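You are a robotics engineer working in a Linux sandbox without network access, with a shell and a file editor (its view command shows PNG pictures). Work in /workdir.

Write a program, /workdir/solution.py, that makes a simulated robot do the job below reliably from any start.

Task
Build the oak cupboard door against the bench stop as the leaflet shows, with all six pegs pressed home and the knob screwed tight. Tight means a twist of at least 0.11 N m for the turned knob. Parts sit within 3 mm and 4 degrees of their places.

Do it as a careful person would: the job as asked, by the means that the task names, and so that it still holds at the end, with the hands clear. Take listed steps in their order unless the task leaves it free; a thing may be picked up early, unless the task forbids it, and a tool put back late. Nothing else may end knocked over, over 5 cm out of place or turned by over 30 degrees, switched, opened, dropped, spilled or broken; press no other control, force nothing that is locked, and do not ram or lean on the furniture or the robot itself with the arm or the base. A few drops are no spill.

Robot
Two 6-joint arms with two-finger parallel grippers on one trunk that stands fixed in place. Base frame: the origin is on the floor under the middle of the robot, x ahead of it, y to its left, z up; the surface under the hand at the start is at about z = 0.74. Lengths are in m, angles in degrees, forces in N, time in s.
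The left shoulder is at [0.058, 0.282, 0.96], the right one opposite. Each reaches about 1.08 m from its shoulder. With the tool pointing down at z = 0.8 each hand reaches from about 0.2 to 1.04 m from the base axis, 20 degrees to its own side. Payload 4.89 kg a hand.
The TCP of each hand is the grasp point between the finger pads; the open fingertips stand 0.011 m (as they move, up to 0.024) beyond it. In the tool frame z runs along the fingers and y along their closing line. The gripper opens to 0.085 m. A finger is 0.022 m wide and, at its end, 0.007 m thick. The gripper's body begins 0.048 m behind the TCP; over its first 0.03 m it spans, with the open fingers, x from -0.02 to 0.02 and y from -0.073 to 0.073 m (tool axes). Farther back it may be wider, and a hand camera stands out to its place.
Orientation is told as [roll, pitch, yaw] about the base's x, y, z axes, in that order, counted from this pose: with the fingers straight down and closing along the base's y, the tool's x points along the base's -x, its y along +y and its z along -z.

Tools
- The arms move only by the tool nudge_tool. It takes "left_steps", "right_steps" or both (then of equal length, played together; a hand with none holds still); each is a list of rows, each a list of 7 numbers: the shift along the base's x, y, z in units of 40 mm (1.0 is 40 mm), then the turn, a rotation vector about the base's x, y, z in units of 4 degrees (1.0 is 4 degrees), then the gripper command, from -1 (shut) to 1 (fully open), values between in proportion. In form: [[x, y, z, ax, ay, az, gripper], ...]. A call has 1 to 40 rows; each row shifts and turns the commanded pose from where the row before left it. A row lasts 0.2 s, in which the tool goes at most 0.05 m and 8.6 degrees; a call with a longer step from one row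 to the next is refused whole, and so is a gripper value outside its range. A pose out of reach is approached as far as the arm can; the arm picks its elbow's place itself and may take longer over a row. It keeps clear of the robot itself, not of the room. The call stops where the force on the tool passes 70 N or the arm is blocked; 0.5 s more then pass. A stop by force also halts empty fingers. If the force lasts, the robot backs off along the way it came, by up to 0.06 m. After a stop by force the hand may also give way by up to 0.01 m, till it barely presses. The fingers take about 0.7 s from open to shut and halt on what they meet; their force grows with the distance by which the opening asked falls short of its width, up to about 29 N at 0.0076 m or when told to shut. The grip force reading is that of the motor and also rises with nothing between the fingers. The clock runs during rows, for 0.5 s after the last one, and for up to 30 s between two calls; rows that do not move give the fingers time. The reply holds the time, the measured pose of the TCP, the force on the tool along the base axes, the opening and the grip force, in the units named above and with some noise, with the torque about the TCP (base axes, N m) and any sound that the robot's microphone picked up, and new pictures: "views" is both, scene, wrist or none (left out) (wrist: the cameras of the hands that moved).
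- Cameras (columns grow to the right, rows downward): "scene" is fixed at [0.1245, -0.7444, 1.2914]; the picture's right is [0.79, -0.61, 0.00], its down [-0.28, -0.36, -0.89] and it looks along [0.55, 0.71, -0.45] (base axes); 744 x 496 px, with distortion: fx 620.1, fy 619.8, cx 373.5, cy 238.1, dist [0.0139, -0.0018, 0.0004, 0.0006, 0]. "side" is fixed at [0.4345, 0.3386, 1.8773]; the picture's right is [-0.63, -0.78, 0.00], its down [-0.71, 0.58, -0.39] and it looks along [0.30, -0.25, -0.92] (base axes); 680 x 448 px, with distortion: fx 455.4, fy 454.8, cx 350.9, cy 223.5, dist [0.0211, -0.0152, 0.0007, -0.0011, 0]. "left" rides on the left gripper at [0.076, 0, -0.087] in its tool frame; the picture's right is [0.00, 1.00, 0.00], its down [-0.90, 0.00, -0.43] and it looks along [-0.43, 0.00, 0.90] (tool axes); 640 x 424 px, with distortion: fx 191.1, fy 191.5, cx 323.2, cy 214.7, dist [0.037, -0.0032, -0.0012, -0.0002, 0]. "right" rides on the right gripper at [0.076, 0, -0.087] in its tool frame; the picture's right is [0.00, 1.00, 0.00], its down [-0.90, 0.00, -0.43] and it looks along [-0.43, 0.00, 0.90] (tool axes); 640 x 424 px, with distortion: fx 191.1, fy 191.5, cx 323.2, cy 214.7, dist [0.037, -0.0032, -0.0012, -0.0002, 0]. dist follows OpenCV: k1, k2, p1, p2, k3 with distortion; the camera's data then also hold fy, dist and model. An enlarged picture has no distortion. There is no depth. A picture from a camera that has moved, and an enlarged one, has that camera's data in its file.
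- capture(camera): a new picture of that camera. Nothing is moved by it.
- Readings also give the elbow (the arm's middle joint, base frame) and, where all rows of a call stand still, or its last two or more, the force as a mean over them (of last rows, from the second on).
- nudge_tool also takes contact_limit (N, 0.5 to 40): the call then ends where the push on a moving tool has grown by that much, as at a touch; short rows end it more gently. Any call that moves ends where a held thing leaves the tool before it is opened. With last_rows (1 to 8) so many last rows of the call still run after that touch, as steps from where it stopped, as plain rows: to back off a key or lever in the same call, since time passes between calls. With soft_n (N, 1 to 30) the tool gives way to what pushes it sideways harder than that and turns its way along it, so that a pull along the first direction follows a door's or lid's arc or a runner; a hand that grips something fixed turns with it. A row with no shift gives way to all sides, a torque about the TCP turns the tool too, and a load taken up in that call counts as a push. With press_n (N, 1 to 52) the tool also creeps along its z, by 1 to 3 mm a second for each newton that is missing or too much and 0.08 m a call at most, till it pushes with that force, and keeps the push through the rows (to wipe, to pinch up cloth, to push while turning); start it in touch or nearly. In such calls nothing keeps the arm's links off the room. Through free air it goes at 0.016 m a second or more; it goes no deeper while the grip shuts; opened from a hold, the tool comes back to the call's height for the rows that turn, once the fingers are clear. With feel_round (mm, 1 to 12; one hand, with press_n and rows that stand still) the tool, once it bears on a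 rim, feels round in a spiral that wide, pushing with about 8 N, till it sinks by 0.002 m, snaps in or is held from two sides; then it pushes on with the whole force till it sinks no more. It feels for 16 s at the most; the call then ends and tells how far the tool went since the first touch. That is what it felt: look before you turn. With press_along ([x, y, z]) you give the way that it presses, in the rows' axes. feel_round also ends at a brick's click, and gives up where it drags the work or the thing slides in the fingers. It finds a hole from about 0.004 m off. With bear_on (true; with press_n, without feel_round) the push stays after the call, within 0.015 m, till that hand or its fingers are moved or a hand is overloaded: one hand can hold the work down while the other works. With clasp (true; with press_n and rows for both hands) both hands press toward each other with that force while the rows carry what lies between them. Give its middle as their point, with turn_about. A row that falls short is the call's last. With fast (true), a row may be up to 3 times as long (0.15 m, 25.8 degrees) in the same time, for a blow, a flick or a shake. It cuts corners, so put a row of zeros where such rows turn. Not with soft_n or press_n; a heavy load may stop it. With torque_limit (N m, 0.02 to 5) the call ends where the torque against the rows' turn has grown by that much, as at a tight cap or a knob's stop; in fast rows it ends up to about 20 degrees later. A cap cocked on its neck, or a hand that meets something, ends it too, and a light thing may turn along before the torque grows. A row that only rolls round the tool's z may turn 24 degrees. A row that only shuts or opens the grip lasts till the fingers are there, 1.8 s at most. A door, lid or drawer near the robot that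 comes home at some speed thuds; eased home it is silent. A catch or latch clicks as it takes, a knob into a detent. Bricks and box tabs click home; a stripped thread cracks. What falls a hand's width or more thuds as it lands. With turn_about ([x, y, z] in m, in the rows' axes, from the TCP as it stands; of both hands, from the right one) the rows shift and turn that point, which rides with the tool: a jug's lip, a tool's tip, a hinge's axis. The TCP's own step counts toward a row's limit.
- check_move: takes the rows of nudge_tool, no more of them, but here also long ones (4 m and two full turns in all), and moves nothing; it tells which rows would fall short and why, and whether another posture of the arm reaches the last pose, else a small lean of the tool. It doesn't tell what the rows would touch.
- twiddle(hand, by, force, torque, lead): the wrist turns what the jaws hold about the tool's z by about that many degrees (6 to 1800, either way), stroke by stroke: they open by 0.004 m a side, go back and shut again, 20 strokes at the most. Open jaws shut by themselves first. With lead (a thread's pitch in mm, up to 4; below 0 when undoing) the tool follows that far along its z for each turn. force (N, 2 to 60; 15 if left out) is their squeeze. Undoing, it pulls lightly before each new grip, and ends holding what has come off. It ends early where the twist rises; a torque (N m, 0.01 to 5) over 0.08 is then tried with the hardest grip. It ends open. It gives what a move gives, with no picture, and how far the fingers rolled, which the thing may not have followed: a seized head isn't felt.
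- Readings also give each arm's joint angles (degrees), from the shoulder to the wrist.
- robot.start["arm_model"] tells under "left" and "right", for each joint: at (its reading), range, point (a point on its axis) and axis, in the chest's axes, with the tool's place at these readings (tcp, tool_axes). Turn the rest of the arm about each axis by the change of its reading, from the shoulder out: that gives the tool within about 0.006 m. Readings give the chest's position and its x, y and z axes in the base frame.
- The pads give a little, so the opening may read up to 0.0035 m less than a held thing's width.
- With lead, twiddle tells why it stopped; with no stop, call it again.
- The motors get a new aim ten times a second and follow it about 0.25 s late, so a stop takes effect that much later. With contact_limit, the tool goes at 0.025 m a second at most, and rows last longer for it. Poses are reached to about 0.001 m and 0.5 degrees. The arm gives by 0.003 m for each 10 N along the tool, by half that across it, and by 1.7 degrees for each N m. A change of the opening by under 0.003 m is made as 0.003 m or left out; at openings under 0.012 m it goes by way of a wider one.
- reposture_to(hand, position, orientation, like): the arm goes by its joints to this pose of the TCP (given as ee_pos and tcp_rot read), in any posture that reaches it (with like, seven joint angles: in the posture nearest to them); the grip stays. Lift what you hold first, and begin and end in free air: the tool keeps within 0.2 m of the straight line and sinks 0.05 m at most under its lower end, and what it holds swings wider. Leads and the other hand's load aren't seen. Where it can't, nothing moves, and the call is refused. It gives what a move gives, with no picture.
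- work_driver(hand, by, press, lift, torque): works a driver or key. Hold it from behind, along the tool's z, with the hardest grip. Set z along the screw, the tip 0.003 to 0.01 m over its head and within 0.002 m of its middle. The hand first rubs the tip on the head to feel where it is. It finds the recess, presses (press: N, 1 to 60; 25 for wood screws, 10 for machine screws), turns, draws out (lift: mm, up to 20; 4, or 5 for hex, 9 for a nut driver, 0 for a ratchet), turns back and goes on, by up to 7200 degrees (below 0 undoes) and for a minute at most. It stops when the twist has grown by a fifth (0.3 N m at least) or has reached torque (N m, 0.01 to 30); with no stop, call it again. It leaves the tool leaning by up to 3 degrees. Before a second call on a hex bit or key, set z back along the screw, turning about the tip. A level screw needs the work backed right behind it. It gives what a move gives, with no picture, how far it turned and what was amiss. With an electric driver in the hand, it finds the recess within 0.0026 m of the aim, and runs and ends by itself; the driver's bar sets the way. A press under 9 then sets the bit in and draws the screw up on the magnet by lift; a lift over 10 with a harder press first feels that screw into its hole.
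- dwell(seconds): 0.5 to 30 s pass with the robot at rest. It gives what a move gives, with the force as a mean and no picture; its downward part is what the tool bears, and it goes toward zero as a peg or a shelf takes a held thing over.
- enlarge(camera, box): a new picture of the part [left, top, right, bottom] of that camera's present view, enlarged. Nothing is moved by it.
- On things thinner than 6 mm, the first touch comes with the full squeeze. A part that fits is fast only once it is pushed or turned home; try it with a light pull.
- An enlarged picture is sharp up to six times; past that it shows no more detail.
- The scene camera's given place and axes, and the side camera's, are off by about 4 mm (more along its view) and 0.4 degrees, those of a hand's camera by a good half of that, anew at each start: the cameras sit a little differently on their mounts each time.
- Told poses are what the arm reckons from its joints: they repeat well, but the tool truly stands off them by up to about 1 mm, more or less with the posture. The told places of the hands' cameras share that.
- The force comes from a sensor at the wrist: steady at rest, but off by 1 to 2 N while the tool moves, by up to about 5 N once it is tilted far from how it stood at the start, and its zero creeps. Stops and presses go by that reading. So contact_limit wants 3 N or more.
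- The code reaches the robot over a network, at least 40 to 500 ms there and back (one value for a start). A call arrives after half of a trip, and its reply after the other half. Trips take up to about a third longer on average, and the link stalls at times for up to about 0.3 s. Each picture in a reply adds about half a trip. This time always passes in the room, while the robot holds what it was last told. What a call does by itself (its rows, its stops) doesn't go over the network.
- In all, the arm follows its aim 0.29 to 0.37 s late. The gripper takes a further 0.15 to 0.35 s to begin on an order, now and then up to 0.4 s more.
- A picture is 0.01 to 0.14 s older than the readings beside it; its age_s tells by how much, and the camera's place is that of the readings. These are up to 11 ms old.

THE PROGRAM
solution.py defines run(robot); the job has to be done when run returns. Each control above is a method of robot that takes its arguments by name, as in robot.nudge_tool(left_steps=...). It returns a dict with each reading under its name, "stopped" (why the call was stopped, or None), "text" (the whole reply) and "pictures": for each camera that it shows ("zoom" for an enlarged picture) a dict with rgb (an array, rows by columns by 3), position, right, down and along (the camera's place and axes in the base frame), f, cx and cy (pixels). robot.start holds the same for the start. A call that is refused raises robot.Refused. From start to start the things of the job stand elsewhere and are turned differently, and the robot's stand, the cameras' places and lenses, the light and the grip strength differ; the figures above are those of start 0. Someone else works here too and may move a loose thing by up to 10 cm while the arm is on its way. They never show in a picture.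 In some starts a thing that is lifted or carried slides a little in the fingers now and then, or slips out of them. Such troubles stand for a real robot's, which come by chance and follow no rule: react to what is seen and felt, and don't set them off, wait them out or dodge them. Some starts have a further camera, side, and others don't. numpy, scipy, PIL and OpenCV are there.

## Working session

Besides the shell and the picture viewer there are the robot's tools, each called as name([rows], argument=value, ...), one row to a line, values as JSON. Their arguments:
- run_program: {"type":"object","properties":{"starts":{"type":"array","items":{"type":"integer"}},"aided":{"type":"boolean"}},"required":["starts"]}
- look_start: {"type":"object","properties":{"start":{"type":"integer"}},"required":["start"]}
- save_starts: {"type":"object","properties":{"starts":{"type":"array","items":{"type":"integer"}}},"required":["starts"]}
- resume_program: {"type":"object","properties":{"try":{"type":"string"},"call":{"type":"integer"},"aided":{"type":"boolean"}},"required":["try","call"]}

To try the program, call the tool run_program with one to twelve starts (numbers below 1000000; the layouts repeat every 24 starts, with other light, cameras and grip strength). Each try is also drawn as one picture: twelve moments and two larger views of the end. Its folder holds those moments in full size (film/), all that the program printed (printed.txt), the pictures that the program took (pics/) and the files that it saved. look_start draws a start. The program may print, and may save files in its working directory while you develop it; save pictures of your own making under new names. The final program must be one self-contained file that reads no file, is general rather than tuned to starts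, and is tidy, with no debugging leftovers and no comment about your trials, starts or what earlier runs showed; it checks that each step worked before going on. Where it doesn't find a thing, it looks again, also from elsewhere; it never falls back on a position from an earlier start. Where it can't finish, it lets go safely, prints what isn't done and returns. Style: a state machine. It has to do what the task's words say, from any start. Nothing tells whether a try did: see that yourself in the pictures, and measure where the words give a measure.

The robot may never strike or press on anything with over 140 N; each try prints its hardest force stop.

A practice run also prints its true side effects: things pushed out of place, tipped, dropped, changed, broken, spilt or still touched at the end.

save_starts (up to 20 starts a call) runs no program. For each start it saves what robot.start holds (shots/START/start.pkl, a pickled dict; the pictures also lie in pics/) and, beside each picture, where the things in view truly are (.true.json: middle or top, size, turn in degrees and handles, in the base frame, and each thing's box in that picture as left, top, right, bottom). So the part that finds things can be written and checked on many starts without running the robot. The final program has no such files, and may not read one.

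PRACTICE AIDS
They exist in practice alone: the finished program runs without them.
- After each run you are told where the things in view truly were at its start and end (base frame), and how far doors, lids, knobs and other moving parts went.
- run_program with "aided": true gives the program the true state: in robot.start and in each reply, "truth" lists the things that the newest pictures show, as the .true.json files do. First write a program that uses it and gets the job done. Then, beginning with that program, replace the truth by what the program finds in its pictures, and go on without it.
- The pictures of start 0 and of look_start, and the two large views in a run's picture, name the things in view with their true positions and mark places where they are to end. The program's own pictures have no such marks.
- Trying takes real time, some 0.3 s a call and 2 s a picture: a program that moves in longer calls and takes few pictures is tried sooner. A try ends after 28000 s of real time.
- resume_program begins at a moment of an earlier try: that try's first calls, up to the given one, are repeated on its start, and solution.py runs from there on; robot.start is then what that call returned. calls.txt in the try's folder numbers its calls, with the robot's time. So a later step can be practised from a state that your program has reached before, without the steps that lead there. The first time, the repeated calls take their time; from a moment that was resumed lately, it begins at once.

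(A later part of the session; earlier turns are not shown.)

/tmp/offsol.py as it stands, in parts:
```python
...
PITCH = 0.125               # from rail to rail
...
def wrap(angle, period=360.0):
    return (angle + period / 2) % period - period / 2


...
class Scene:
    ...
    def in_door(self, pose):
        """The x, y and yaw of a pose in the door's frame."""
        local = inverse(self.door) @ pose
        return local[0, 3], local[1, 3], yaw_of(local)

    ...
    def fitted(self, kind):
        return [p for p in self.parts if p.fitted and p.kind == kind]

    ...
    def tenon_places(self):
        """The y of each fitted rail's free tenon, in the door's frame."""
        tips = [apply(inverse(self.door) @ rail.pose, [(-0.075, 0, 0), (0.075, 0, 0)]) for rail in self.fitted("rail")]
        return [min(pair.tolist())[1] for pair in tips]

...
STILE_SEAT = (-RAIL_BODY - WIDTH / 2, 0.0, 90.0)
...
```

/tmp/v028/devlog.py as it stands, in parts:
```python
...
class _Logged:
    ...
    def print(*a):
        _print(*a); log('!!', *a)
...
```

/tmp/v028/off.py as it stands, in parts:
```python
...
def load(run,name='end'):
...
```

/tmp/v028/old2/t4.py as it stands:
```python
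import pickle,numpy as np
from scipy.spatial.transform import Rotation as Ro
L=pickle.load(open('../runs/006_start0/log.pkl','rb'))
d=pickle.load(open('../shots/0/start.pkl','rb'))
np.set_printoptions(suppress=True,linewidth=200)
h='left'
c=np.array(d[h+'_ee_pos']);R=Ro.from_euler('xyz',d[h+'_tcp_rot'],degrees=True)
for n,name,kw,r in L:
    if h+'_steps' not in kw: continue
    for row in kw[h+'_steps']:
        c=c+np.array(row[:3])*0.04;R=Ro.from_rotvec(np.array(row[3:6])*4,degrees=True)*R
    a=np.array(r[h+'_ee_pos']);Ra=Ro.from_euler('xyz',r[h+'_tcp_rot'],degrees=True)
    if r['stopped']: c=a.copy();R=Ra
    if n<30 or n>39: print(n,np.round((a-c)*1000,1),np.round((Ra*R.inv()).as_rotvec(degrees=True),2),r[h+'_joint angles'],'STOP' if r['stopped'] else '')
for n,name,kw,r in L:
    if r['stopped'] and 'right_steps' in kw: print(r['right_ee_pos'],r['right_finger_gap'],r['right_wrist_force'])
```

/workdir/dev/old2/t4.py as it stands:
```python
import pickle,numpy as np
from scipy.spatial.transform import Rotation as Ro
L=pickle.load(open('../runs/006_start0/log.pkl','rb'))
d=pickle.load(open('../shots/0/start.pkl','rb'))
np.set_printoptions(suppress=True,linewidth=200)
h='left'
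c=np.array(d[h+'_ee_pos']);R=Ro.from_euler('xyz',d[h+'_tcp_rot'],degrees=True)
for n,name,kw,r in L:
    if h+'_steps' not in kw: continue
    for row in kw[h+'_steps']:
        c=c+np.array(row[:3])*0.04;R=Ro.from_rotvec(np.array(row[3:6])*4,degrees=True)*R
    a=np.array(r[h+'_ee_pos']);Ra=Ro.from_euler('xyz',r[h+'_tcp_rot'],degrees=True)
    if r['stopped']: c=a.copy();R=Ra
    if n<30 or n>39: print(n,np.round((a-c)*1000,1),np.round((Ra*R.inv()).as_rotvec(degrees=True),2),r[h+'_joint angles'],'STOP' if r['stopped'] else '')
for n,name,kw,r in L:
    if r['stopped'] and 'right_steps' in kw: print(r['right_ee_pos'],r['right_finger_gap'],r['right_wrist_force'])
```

```bash
cd /workdir; cat dev/off.py dev/t2.py dev/t4.py dev/t5.py dev/tr.sh dev/why.sh; ls runs | tail -30
```

```text
# offline helpers: from off import * gives the solution's names, load(run, dump), view(run, n, hands)
import pickle,glob,sys,time,os
_src=''.join(open(f'/workdir/dev/{n}.py').read() for n in 'a_base b_view c_arm d_scene e_plan f_skills g_job'.split())
open('/tmp/offsol.py','w').write(_src)
exec(compile(_src,'/tmp/offsol.py','exec'))
class FH:
    def __init__(s,name,d=None):
        s.name=name; s.offset=np.zeros(3); s.mount=np.zeros(6); s.gap=0.085
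        if d is not None: s.mount,s.offset,s.bench_tint,s.bench_light=d[:4]
def rundir(run):
    return sorted(glob.glob(f'/workdir/runs/{run}*'))[-1] if not os.path.isdir(f'/workdir/runs/{run}') else f'/workdir/runs/{run}'
def view(run,n,H):
    p=pickle.load(open(f'{rundir(run)}/v{n:04d}.pkl','rb')); v=View.__new__(View)
    v.rgb=cv2.imdecode(p['png'],1); v.f,v.centre,v.told,v.told_tool,v.gap,v.hand=p['f'],p['centre'],p['told'],p['told_tool'],p['gap'],H[p['hand']]; v.n=n
    return v
def load(run,name='end'):
    d=pickle.load(open(f'{rundir(run)}/{name}.pkl','rb')); sc=Scene()
    H={n:FH(n,x) for n,x in d['hands'].items()}
    for kind,pose,fitted,grooves,shp in d['parts']:
        p=Part(kind,pose,ON_EDGE[kind] if shp else None); p.fitted,p.grooves=fitted,grooves; sc.parts.append(p)
    st=[p for p in sc.parts if p.kind=='stile' and p.fitted]
    sc.hinge=max(st,key=lambda p:p.centre[0]) if st else None
    sc.stop,sc.bench,sc.sheet,sc.sheet_wide=d['stop'],d['bench'],d['sheet'],d['sheet_wide']
    return sc,H,d
def survey(run,name='end'):
    sc,H,d=load(run,name); return Survey(sc,[view(run,n,H) for n in d['views']]),H,d
def show(p):
    return f'({p[0,3]*1000:.1f} {p[1,3]*1000:.1f} {(p[2,3]-BENCH)*1000:.1f} y{yaw_of(p):.1f} p{-math.degrees(math.asin(np.clip(p[2,0],-1,1))):.0f} r{math.degrees(math.asin(np.clip(p[2,1],-1,1))):.0f})'
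def crop(v,centre,half=0.035,size=260,parts=(),img=None,gain=1.0):
    c=v.project(np.array(centre)); r=v.f*half/length(v.eye-centre); k=size/(2*r)
    M=np.array([[k,0,size/2-k*c[0]],[0,k,size/2-k*c[1]]])
    src=v.rgb[...,::-1] if img is None else cv2.cvtColor(np.clip(img,0,255).astype(np.uint8),cv2.COLOR_GRAY2BGR)
    out=cv2.warpAffine(np.clip(src*gain,0,255).astype(np.uint8),M,(size,size),flags=cv2.INTER_CUBIC)
    for p in parts:
        o=p.shape.outline(apply(inverse(p.pose),v.eye))
        for q in v.project(apply(p.pose,o.points))@M[:,:2].T+M[:,2]:
            cv2.circle(out,tuple(np.round(q).astype(int)),0,(0,255,0),1)
    cv2.putText(out,str(v.n),(3,12),0,0.4,(255,255,0)); return out
def sheet(name,tiles,cols):
    tiles=list(tiles); tiles+=[np.zeros_like(tiles[0])]*(-len(tiles)%cols)
    cv2.imwrite(name,np.vstack([np.hstack(tiles[i:i+cols]) for i in range(0,len(tiles),cols)]))
class KinRobot:
    class Refused(Exception): pass
def kin_hands():
    r={'chest position':[0,0,0.96]}
    for n,s in(('left',1),('right',-1)):
        r.update({n+'_ee_pos':[0.5,0.55*s,0.95],n+'_tcp_rot':[0,0,0],n+'_finger_gap':0.085,n+'_joint angles':[0]*7,n+'_wrist_force':[0,0,0]})
    return [Hand(KinRobot(),r,n) for n in('left','right')]
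def plot(sc,name='/tmp/a.png',extra=(),box=(0.35,1.25,-0.7,0.7),k=700):
    im=np.full((int((box[1]-box[0])*k),int((box[3]-box[2])*k),3),60,np.uint8)
    px=lambda p:np.stack([(box[3]-p[...,1])*k,(box[1]-p[...,0])*k],-1)
    g=GRID[::2,::2]; 
    for q in px(g[np.abs(sc.from_edge(g))<0.002]): cv2.circle(im,tuple(q.astype(int)),0,(200,200,200))
    paint(im,px(sc.leaflet.corners),(90,90,110)); paint(im,px(apply(sc.sheet,cloud((0,-sc.sheet_wide/2,0),(0.002,sc.sheet_wide/2,SHEET_HIGH),9))),(230,230,230))
    for b in sc.stop_blocks: paint(im,px(b.corners),(80,90,130))
    for p in sorted(sc.parts,key=lambda p:p.points[:,2].max()):
        for b in p.blocks: paint(im,px(b.corners),(40,60,200) if p.shape.material=='walnut' else (90,190,230) if not p.fitted else (60,140,170))
    for pts in extra:
        for q in px(pts): cv2.circle(im,tuple(q.astype(int)),0,(0,255,0))
    if name: cv2.imwrite(name,im)
    return im
# offline detection on all survey dumps of the given runs; prints min scores per kind, and the best rejected guesses
from off import *
import re
wg=Survey.weigh; ac=Survey.accept; rej=[]
def w(s,p,*a,**k):
    p.score=wg(s,p,*a,**k); return p.score
def a(s,g,*x,**k):
    g=list(g); r=ac(s,g,*x,**k)
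    g=[p for p in g if hasattr(p,'score')]
    if not r and g:
        b=max(g,key=lambda p:p.score)
        if b.score>0.25: rej.append(f'{b.kind}{show(b.pose)}{b.score:.2f}')
    if r and k.get('spread'): rej.append('HUNTED '+s.scene.parts[-1].kind+show(s.scene.parts[-1].pose))
    return r
Survey.weigh=w; Survey.accept=a
for run in sys.argv[1:]:
  for rd in sorted(glob.glob(f'/workdir/runs/{run}*')):
    for f in sorted(glob.glob(rd+'/s0*.pkl')):
        S,H,d=survey(os.path.basename(rd),os.path.basename(f)[:-4]); rej.clear()
        if not os.environ.get('KEEP'): S.scene.parts=[p for p in S.scene.parts if p.fitted]
        t=time.time(); S.find_all(d['lost_at'])
        print(os.path.basename(rd),os.path.basename(f),f'{time.time()-t:.0f}s',' '.join(k+':'+','.join(f'{p.score*100:.0f}' for p in S.scene.loose(k)) for k in KIT),'MISSING %s'%dict(S.scene.missing()) if S.scene.missing() else '',*rej)
import re,glob,sys,pickle,numpy as np,math
def P(s):
    m=re.search(r'-> \[(.*?)\] \[(.*?)\] F\[(.*?)\]',s); return [np.array(eval(g)) for g in m.groups()]
for f in sorted(sum((glob.glob(f'/workdir/runs/{r}_*/trace.txt') for r in sys.argv[1:]),[])):
    L=[l for l in open(f) if ' enlarge ' not in l]
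    for i,l in enumerate(L):
        if "'torque_limit'" in l:
            j=i
            while 'fit stile' not in L[j]: j-=1
            hov=P(L[j-4])[0]; sd=re.search(r' d (\[.*?\])',L[j]).group(1)
            tr=[np.round(1e3*(P(x)[0]-hov+(0,0,0.02)),1).tolist() for x in L[j+2:i:2]]
            print(f.split('/')[-2][2:],sd,re.search(r' d (\[.*?\])',L[j-3]).group(1),str(tr).replace(', ',','), 'after turn',round(1e3*(P(l)[0]-hov)[2]+20,1))
# groove profiles of all runs
from off import *
import re
T=[];R=[]
for f in sorted(sum((glob.glob(f'/workdir/runs/{r}*/trace.txt') for r in sys.argv[1:]),[])):
    run=f.split('/')[-2]; sc,H,d=load(run); L=open(f).read().split('\n')
    for i,l in enumerate(L):
        m=re.match(r'>> groove \((\S+) (\S+) \S+ y(\S+) .*\) (-?1) (True|False)',l)
        if not m: continue
        vn=int(re.search(r' v (\d+)',L[i-1]).group(1)); v=view(run,vn,H); side=int(m.group(4))
        pose=[x for x in d['fits'] if x[0]==(vn,)][0][2]
        along, height = np.meshgrid(np.arange(-0.05, 0.05, 0.001), np.arange(0.03, -0.008, -0.0005))
        face = apply(pose, np.dstack([along, np.full_like(along, side * WIDTH / 2), height]))
        im=sample(v.red, v.project(face)); p0=np.median(im,1)
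        top = np.argmax(p0[:32] - p0[3:35]) + 2
        p = p0[top + 8:top + 34]; dk=np.minimum.accumulate(p); s=((p-dk)/(p+dk+10)).max()
        R.append((s,run,vn,im,p0,top))
R.sort(key=lambda r:r[0]); print(np.round([r[0] for r in R],2))
pickle.dump(R,open('/tmp/grooves.pkl','wb'))
for s,run,vn,im,p0,top in R:
    if 0.04<s<0.24:
        t=cv2.cvtColor(cv2.resize(np.clip(im*1.5,0,255).astype(np.uint8),(200,152)),cv2.COLOR_GRAY2BGR)
        cv2.polylines(t,[np.c_[p0*0.8,np.arange(len(p0))*2].astype(np.int32)],False,(0,255,0))
        cv2.putText(t,f'{run[2:].replace("start","")} {vn} {s:.2f}',(60,12),0,0.4,(0,0,255)); T.append(t)
sheet('/tmp/a.png',T,7)
#!/bin/bash
# usage: tr.sh rundir [from] [to]
grep -v ' enlarge ' /workdir/runs/$1/trace.txt | sed -e 's/nudge_tool //; s/{} //; s/ || stopped in row.*(\([0-9.]*s\))/ (\1)/; s/STOP stopped in row \([0-9]*\) ([a-z]* hand): the force on the tool changed by as much as was asked; the commanded pose now lies on the row.s line, as far along as the tool got/TOUCH/; s/, /,/g; s/ T\[[^]]*\]//; s/ ([0-9.]*s)$//; s/.contact_limit.: /cl/' | awk -v a=${2:-0} -v b=${3:-99999} '/^#/{n=substr($1,2)+0} n>=a&&n<=b' | cut -c1-${W:-260}
#!/bin/bash
# usage: why.sh run [lines before] : context of each trouble
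W=${W:-210} ./tr.sh $1 | grep -v 'STATE\|^>> found' | grep -v 'door is built' | grep -B${2:-7} '>> !!' | grep -v '^#[0-9]* L n[0-9]* d[^>]*>[^>]*R n' | sed 's/^>> //'
019_start0
020_start0
021_start0
022_start0
023_start1
023_start2
024_start1
024_start2
025_start1
025_start2
026_start1
026_start2
027_start3
027_start4
027_start5
027_start6
027_start7
027_start8
028_start0
028_start10
028_start11
028_start12
028_start13
028_start14
028_start15
028_start16
028_start4
028_start6
028_start8
028_start9
```

```bash
cd /workdir/dev; for r in /workdir/runs/028_*; do echo "== $(basename $r)"; grep '>> !!' $r/trace.txt | cut -c7-150 | uniq -c | head -20; done; ls /workdir/runs/028_start16 | grep -v pkl
```

```text
== 028_start0
      1 calibrating the cameras: the left camera could not be calibrated
      2 the rails in the hinge stile: the rail is not where it was
      1 the rails in the hinge stile: stopped in row 5 (left hand): the held thing left the tool; the commanded pose is now the measured one
      1 the rails in the hinge stile: the rail is not where it was
      1 the boards in their grooves: stopped in row 6 (right hand): the held thing left the tool; the commanded pose is now the measured one
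      1 The door is built.
== 028_start10
      1 The door is built.
== 028_start11
      1 The door is built.
== 028_start12
      1 The door is built.
== 028_start13
      1 Looking again for: peg
      1 the pegs in the closing stile: the peg was pushed aside and has to be looked for
      1 The door is built.
== 028_start14
      1 the rails in the hinge stile: the rail is not home
      1 the pegs in the hinge stile: the peg is blocked in its hole
      1 letting go: stopped in row 10 (left hand): the held thing left the tool; the commanded pose is now the measured one
      2 Looking again for: peg
      1 the pegs in the hinge stile: the peg has slid in the fingers
      2 Looking again for: peg
      2 the pegs in the hinge stile: the stile is not where it was
      1 Looking again for: peg
      3 the pegs in the hinge stile: the stile is not where it was
      2 Looking again for: peg
      1 the pegs in the hinge stile: the stile is not where it was
      1 Not done: the pegs in the hinge stile; the boards in their grooves; the closing stile on the rails; the pegs in the closing stile; the knob scre
== 028_start15
      1 the knob screwed tight: the way in was not found
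      1 The door is built.
== 028_start16
      1 the pegs in the hinge stile: stopped in row 8 (left hand): the held thing left the tool; the commanded pose is now the measured one
      1 the pegs in the hinge stile: the peg has slid in the fingers
      1 the pegs in the closing stile: no free route for the left hand
      8 letting go: no free route for the left hand
      1 Not done: the pegs in the closing stile; the knob screwed tight; the door against the stop
== 028_start4
      1 the rails in the hinge stile: stopped in row 21 (left hand): the held thing left the tool; the commanded pose is now the measured one
      1 The door is built.
== 028_start6
      1 Looking again for: peg
      1 the rails in the hinge stile: stopped in row 6 (left hand): the held thing left the tool; the commanded pose is now the measured one
      1 the pegs in the hinge stile: stopped in row 8 (left hand): the held thing left the tool; the commanded pose is now the measured one
      1 the knob screwed tight: the knob is not where it was
      1 The door is built.
== 028_start8
      1 the rails in the hinge stile: the rail is not where it was
      1 The door is built.
== 028_start9
      2 the rails in the hinge stile: the grooves that were seen do not add up
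      1 the pegs in the closing stile: the peg was pushed aside and has to be looked for
      4 the pegs in the closing stile: the peg is not where it was
      1 The door is built.
calls.txt
film
film.png
pics
printed.txt
solution.py
trace.txt
```

```bash
cd /workdir/dev; python3 t4.py 026 027 028
```

```text
6_start1 [0.1, -0.5, -0.1] [-0.5, -0.1, 1.0] [[0.3,-1.7,5.5]] after turn 5.1
6_start2 [0.0, 0.1, 0.3] [-0.2, -0.3, 1.2] [[0.2,-0.3,6.1]] after turn 5.8
7_start3 [-0.3, 0.0, 0.1] [-0.5, 0.5, 0.7] [[-0.2,0.0,6.0]] after turn 5.5
7_start5 [-0.1, -0.5, 0.0] [-0.3, -0.3, 1.1] [[0.0,0.1,6.1]] after turn 5.7
7_start7 [-0.2, -0.3, -0.2] [-0.4, -0.2, 1.0] [[-0.4,0.1,6.0]] after turn 5.6
7_start8 [-0.0, -0.3, -0.1] [-0.6, 0.3, 0.5] [[0.0,-0.7,6.4]] after turn 5.9
8_start0 [-0.3, 0.2, 0.3] [-0.3, 0.1, 0.9] [[-1.1,0.7,8.3],[1.1,0.4,8.5],[-2.8,0.8,8.2],[-1.4,2.0,8.4],[-0.1,-1.1,6.0]] after turn 5.9
8_start10 [-0.4, 0.3, -0.1] [-0.7, -0.0, 1.1] [[-0.7,-0.7,5.8]] after turn 5.4
8_start11 [-0.2, -0.2, -0.2] [-0.3, -0.2, 0.9] [[-0.3,-0.8,8.2],[0.9,-0.1,7.4],[-1.5,-0.4,8.1],[0.3,1.5,8.1],[-0.5,-2.3,7.9],[2.6,-0.4,7.6],[-4.1,-0.4,8.0],[1.9,0.3,6.9],[-1.9,-1.5,7.9],[0.9,-1.4,5.7]] after turn 4.8
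8_start12 [-0.3, -0.1, -0.1] [-0.8, -0.4, 0.8] [[0.5,-0.8,6.2]] after turn 5.9
8_start13 [-0.7, 1.4, 0.3] [-0.3, -0.2, 1.2] [[-1.2,1.8,5.9]] after turn 5.5
8_start15 [-1.0, -2.6, -0.1] [-0.7, -0.2, 0.6] [[-0.9,-1.6,8.3],[0.7,-1.9,8.9],[-2.5,-1.6,9.5],[-1.0,-0.5,7.4],[-1.3,-3.5,8.7],[2.0,-0.8,8.7],[-4.1,-1.8,8.6],[0.3,-0.8,6.7]] after turn 5.1
8_start4 [-0.3, 0.0, 0.2] [-0.8, 0.1, 0.9] [[0.0,0.2,5.9]] after turn 5.5
8_start6 [0.4, -0.4, -0.7] [-0.4, -0.4, 0.9] [[-0.1,0.0,6.0]] after turn 5.6
8_start8 [-0.7, 0.2, -0.0] [-0.2, 0.4, 0.8] [[-0.2,0.3,5.8]] after turn 5.4
8_start9 [-0.8, 0.8, -0.1] [-0.4, 0.4, 0.7] [[-0.7,0.7,6.8]] after turn 6.3
```

```bash
cd /workdir/dev; cat > t6.py <<'EOF'
# door history: hinge relative to stop, tenon errors, closing stile y
from off import *
for run in sys.argv[1:]:
  for rd in sorted(glob.glob(f'/workdir/runs/{run}')):
    print(os.path.basename(rd)); last=None
    for f in sorted(glob.glob(rd+'/j0*.pkl'))+[rd+'/end.pkl']:
        sc,H,d=load(os.path.basename(rd),os.path.basename(f)[:-4])
        if sc.stop is None or sc.hinge is None: continue
        x,y,yaw=sc.in_door(sc.stop)
        t=sorted(sc.tenon_places()); cs=[s for s in sc.fitted('stile') if s is not sc.hinge]
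        s=f'stop {x*1e3:.1f} {y*1e3:.1f} {yaw:.1f} ten '+' '.join(f'{wrap(v,PITCH)*1e3:.1f}' for v in t)+f' b{len(sc.fitted("board"))} p{len(sc.fitted("peg"))}'
        if cs: a=sc.in_door(cs[0].pose); s+=f' cs {(a[0]-STILE_SEAT[0])*1e3:.1f} {a[1]*1e3:.1f} {a[2]-90:.1f}'
        if s!=last and (len(t)==3) and (os.environ.get('ALL') or d['step'] not in('HINGE_PEGS','CLOSING_PEGS')): print('  ',os.path.basename(f)[:5],d['step'][:9],s)
        last=s
EOF
python3 t6.py 028_start16 028_start9 028_start10; python3 t6.py '028_start*' | grep 'start\|SQUARE' | uniq
```

```text
028_start16
   j0235 BOARDS stop -0.5 -0.4 0.1 ten 0.7 0.7 0.2 b0 p3
   j0256 BOARDS stop -0.6 -0.5 -0.1 ten 1.4 0.6 0.6 b1 p3
   j0276 BOARDS stop -0.7 -0.2 0.0 ten 1.0 0.5 1.1 b2 p3
   j0296 BOARDS stop -0.5 -0.4 0.1 ten 0.8 2.6 1.0 b3 p3
   j0320 BOARDS stop -0.8 -0.3 -0.0 ten 1.2 3.2 3.8 b4 p3
   j0340 BOARDS stop -1.0 -0.2 -0.1 ten 1.1 3.2 4.0 b5 p3
   j0360 CLOSING_S stop -1.0 -0.3 0.1 ten 0.9 3.0 3.9 b6 p3
   j0374 CLOSING_S stop -0.8 -0.5 -0.0 ten 2.9 3.3 3.9 b6 p3
028_start9
   j0264 BOARDS stop -0.4 -0.7 0.1 ten 0.1 -0.4 -1.0 b0 p3
   j0284 BOARDS stop -0.6 -0.3 -0.1 ten 1.3 1.7 -0.1 b1 p3
   j0305 BOARDS stop -0.9 -0.4 -0.0 ten 1.1 -0.0 0.1 b2 p3
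   j0325 BOARDS stop -1.3 -0.6 0.0 ten 0.7 0.8 0.0 b3 p3
   j0345 BOARDS stop -1.3 -0.4 -0.0 ten 0.8 0.8 1.2 b4 p3
   j0365 BOARDS stop -0.8 -0.4 -0.2 ten 1.2 1.0 1.5 b5 p3
   j0385 CLOSING_S stop -0.8 -0.4 -0.2 ten 1.0 0.7 1.4 b6 p3
   j0586 KNOB stop -1.1 -0.6 -0.1 ten 0.0 0.2 0.3 b6 p6 cs -0.3 0.3 0.2
   end.p SQUARE_UP stop -0.8 -0.7 -0.0 ten 0.0 0.2 0.3 b6 p6 cs -0.7 1.6 -0.1
028_start10
   j0195 BOARDS stop -0.6 0.7 -0.1 ten 0.6 0.1 -0.1 b0 p3
   j0215 BOARDS stop -0.9 0.6 -0.0 ten 0.8 1.9 0.2 b1 p3
   j0235 BOARDS stop -0.9 0.7 -0.0 ten 0.8 0.4 0.3 b2 p3
   j0255 BOARDS stop -0.9 0.9 -0.1 ten 0.8 1.0 0.5 b3 p3
   j0276 BOARDS stop -0.9 1.4 -0.0 ten 0.6 0.4 0.4 b4 p3
   j0296 BOARDS stop -1.0 1.2 0.2 ten -0.6 -0.2 -0.1 b5 p3
   j0316 CLOSING_S stop -0.9 1.2 -0.0 ten -0.1 -0.2 0.7 b6 p3
   j0387 KNOB stop -1.2 1.1 -0.4 ten 0.6 0.9 1.3 b6 p6 cs -0.6 1.0 -0.4
   end.p SQUARE_UP stop -1.4 0.9 -0.2 ten 0.6 0.9 1.3 b6 p6 cs -0.8 0.8 -0.2
028_start0
   end.p SQUARE_UP stop -1.0 -0.4 0.1 ten 0.0 0.1 0.6 b6 p6 cs -0.6 -0.9 0.1
028_start10
   end.p SQUARE_UP stop -1.4 0.9 -0.2 ten 0.6 0.9 1.3 b6 p6 cs -0.8 0.8 -0.2
028_start11
   end.p SQUARE_UP stop -1.1 0.8 -0.4 ten 0.3 0.8 1.1 b6 p6 cs -0.5 0.5 -0.4
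028_start12
   end.p SQUARE_UP stop -0.6 -0.3 -0.2 ten -0.0 -0.0 0.3 b6 p6 cs -0.4 0.1 -0.2
028_start13
   end.p SQUARE_UP stop -1.3 -0.5 -0.1 ten -1.4 -1.4 -1.2 b6 p6 cs -0.7 -0.6 -0.1
028_start14
028_start15
   end.p SQUARE_UP stop -1.2 0.5 -0.1 ten 0.4 1.0 1.2 b6 p6 cs -0.8 -0.6 -0.1
028_start16
028_start4
   end.p SQUARE_UP stop -1.3 -0.7 -0.0 ten 0.0 0.4 0.6 b6 p6 cs -0.7 0.9 -0.1
028_start6
   end.p SQUARE_UP stop -0.7 -0.5 -0.1 ten -1.1 -0.7 -0.1 b6 p6 cs -0.4 0.9 -0.1
028_start8
   end.p SQUARE_UP stop -0.5 0.2 0.1 ten -0.1 0.5 0.9 b6 p6 cs -0.4 -0.3 0.1
028_start9
   end.p SQUARE_UP stop -0.8 -0.7 -0.0 ten 0.0 0.2 0.3 b6 p6 cs -0.7 1.6 -0.1
```

```bash
cd /workdir/dev; ./why.sh 028_start14 12 | sed -n 1,42p | cut -c1-200; echo; grep -h -A0 "'contact_limit': 18" /workdir/runs/028_*/trace.txt | sed -e 's/.*-> //; s/ T\[.*gap/ gap/' | awk '{print $3,$9,$14}' | tr '\n' ';' | cut -c1-2500
```

```text
fit rail v 115 (749.3 74.4 0.0 y0.1 p-0 r0) d [-0.4,0.2,0.0] b1.00 h0.83 l0.96 r1.00
reach rail left (749.3 74.4 0.0 y0.1 p-0 r0) aim [0.0,0.0,0.0] gap 0.051 cost -0.10 
fit rail v 116 (749.2 74.4 0.0 y0.1 p-0 r0) d [-0.1,-0.0,0.0] b1.00 h0.92 l0.96 r1.00
#117 {cl4} L n1 d[0.4,0.3,0.1] g0.20 -> [0.7492,0.075,0.764] [-0.3,0.0,0.2] F[-0.2,-0.1,0.4] gap 0.0512 t=218.0
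#118 L n1 d[0.0,0.0,0.0] g-1.00 -> [0.7493,0.0748,0.7641] [-0.2,0.2,0.2] F[-0.4,-0.2,1.2] gap 0.04 t=219.9
#119 L n3 d[-0.0,0.1,0.3] g-1.00 -> [0.7492,0.0748,0.7641] [-0.2,0.2,0.2] F[-0.1,-0.2,0.9] gap 0.04 t=221.3
#120 {cl10} L n4 d[53.6,0.0,0.1] g-1.00 -> [0.7999,0.0749,0.7639] [-0.1,0.6,-0.1] F[-1.6,-0.1,1.0] gap 0.04 t=224.7 TOUCH
#121 L n1 d[0.0,0.0,0.0] g0.20 -> [0.7999,0.0749,0.7639] [-0.1,0.5,-0.1] F[-0.5,0.3,0.2] gap 0.0512 t=226.0
#122 L n29 d[-102.0,-75.2,109.0] g1.00 -> [0.697,0.0009,0.8726] [0.2,-0.3,-180.0] F[0.0,0.2,0.3] gap 0.0851 t=232.6
fit stile v 123 (879.5 -50.2 0.0 y-90.0 p-0 r0) d [0.0,0.0,0.0] 
fit rail v 123 (800.6 -50.0 0.0 y179.9 p-0 r0) d [0.1,0.0,0.0] f1.00 h1.00 l1.00 r1.00
fit rail v 123 (800.6 74.7 0.0 y-0.4 p-0 r0) d [0.9,-0.1,0.0] b1.00 h1.00 l1.00 r0.76
!! the rails in the hinge stile: the rail is not home
--
fit peg v 206 (976.4 113.0 6.6 y-47.8 p-0 r0) d [-0.0,0.1,0.0] h1.00 s1.00
#207 {cl4} L n3 d[-0.3,-0.1,-48.1] g-0.43 -> [0.9684,0.1227,0.7643] [0.0,45.3,131.9] F[0.5,-0.8,3.3] gap 0.0244 t=409.7 TOUCH
#208 L n3 d[-0.5,-0.4,1.0] g-0.43 -> [0.9677,0.122,0.7653] [0.3,44.8,132.6] F[0.4,-0.4,2.3] gap 0.0244 t=411.1
#209 L n1 d[0.0,0.0,0.0] g-1.00 -> [0.9677,0.1221,0.7653] [0.3,44.8,132.6] F[0.4,-0.5,2.5] gap 0.0132 t=412.4
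#210 L n30 d[-111.2,-297.9,47.3] g-1.00 -> [0.8568,-0.1752,0.8123] [-0.1,-45.3,-0.2] F[0.2,-0.7,1.4] gap 0.0132 t=419.3
fit peg v 211 (876.1 -175.3 60.1 y-3.7 p86 r0) d [0.2,-0.0,-0.7] h1.00 s1.00
fit peg v 211 (876.2 -175.3 60.2 y-4.3 p87 r0) d [0.3,-0.0,-0.7] h1.00 s1.00
fit peg v 211 (875.9 -175.3 60.1 y-3.0 p85 r0) d [0.0,-0.0,-0.8] h1.00 s1.00
fit stile v 212 (882.5 -50.4 -0.8 y-89.9 p-0 r0) d [2.1,0.2,-0.8] f1.00 h0.75 l0.91 r0.72
#213 L n3 d[2.1,0.1,-9.1] g-1.00 -> [0.8582,-0.1745,0.803] [-0.1,-45.3,-0.2] F[0.6,-0.7,1.5] gap 0.0132 t=421.3
#214 {cl4} L n1 d[0.2,-0.3,-8.9] g-1.00 -> [0.8589,-0.1752,0.7954] [0.3,-44.9,0.1] F[-1.0,-0.2,3.9] gap 0.0132 t=422.4
#215 {cl18} L n1 d[-0.1,-0.1,-7.4] g-1.00 -> [0.8585,-0.1752,0.7934] [0.1,-45.7,-0.2] F[-1.0,0.8,10.8] gap 0.0132 t=423.5
!! the pegs in the hinge stile: the peg is blocked in its hole
#216 L n17 d[-175.8,345.7,21.8] g-1.00 -> [0.6808,-0.0108,0.8134] [0.1,-45.8,-0.3] F[0.4,-0.3,1.9] gap 0.0 t=426.2 STOP stopped in row 10 (left hand): the held thing left the tool; the commanded pose 
!! letting go: stopped in row 10 (left hand): the held thing left the tool; the commanded pose is now the measured one
#217 L n18 d[-180.8,560.8,135.5] g1.00 -> [0.5,0.5502,0.9479] [-0.1,-0.2,-0.2] F[-0.6,0.3,0.0] gap 0.0851 t=430.6
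fit stile v 229 (873.0 -52.9 0.0 y-90.0 p-0 r0) d [-7.4,-2.2,0.0] b0.18 f0.00 h0.00 l0.93 r0.00
fit rail v 229 (800.0 -50.7 0.0 y179.9 p-0 r0) d [-0.0,-0.4,0.0] f0.04 h0.00 l0.00 r0.01
fit rail v 229 (800.2 -175.5 0.0 y-0.4 p-0 r0) d [0.0,0.0,0.0] b0.00 h0.00 l0.00 r0.00
fit rail v 229 (800.0 76.2 0.0 y-0.7 p-0 r0) d [0.0,1.3,0.0] b0.00 h0.00 l0.04 r0.08
!! Looking again for: peg
fit stile v 244 (879.2 -52.0 0.0 y-89.2 p-0 r0) d [-1.2,-1.3,0.0] b0.07 f0.09 h0.03 l0.00 r0.04
fit rail v 244 (802.2 -50.4 0.0 y180.0 p-0 r0) d [2.1,-0.1,0.0] f0.21 h0.02 l0.00 r0.03
fit rail v 244 (800.2 -175.5 0.0 y-0.4 p-0 r0) d [0.0,0.0,0.0] b0.00 h0.03 l0.00 r0.01
fit rail v 244 (800.0 73.9 0.0 y0.7 p-0 r0) d [0.0,-0.9,0.0] b0.00 h0.00 l0.04 r0.10
!! Looking again for: peg
--
fit peg v 283 (722.9 252.2 6.3 y-179.5 p-0 r0) d [2.4,2.3,0.0] h0.95 s0.94

0.7961] 1.9] ;  ;0.789] 5.0] ;  ;0.7956] 3.6] ;  ;0.7965] 4.2] ;  ;0.7898] 4.1] ;  ;0.789] 5.7] ;  ;0.7988] 5.0] ;  ;0.7972] 3.4] ;  ;0.7975] 3.6] ;  ;0.7885] 5.7] ;  ;0.7897] 4.8] ;  ;0.7904] 3.4] ;  ;0.7969] 3.4] ;  ;0.7976] 5.5] ;  ;0.7917] 5.1] ;  ;0.7897] 5.7] ;  ;0.788] 6.2] ;  ;0.7895] 3.7] ;  ;0.7897] 5.5] ;  ;0.7912] 6.8] ;  ;0.7967] 4.8] ;  ;0.7907] 5.2] ;  ;0.7908] 3.9] ;  ;0.7906] 5.8] ;  ;0.7967] 5.6] ;  ;0.7879] 5.1] ;  ;0.7954] 6.7] ;  ;0.7886] 4.7] ;  ;0.7895] 2.0] ;  ;0.7876] 2.9] ;  ;0.7918] 4.6] ;  ;0.7934] 10.8] ;  ;0.7972] 3.3] ;  ;0.7904] 6.2] ;  ;0.7912] 5.0] ;  ;0.7887] 3.6] ;  ;0.7902] 4.5] ;  ;0.7892] 4.8] ;  ;0.7901] 3.4] ;  ;0.7912] 2.5] ;  ;0.7984] 7.7] ;  ;0.7903] 3.7] ;  ;0.7963] 3.3] ;  ;0.7889] 4.8] ;  ;0.7896] 6.2] ;  ;0.7903] 5.5] ;  ;0.7891] 5.6] ;  ;0.7898] 4.5] ;  ;0.7973] 5.1] ;  ;0.7912] 2.7] ;  ;0.7912] 2.2] ;  ;0.7888] 5.9] ;  ;0.7906] 4.1] ;  ;0.7917] 5.6] ;  ;0.798] 5.7] ;  ;0.7883] 6.1] ;  ;0.7893]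 3.3] ;  ;0.7909] 4.3] ;  ;0.7904] 6.9] ;  ;0.7903] 2.7] ;  ;0.7895] 3.4] ;  ;0.7867] 3.1] ;  ;0.7899] 4.0] ;  ;0.7889] 4.0] ;  ;0.7894] 3.2] ;  ;0.789] 2.2] ;
```

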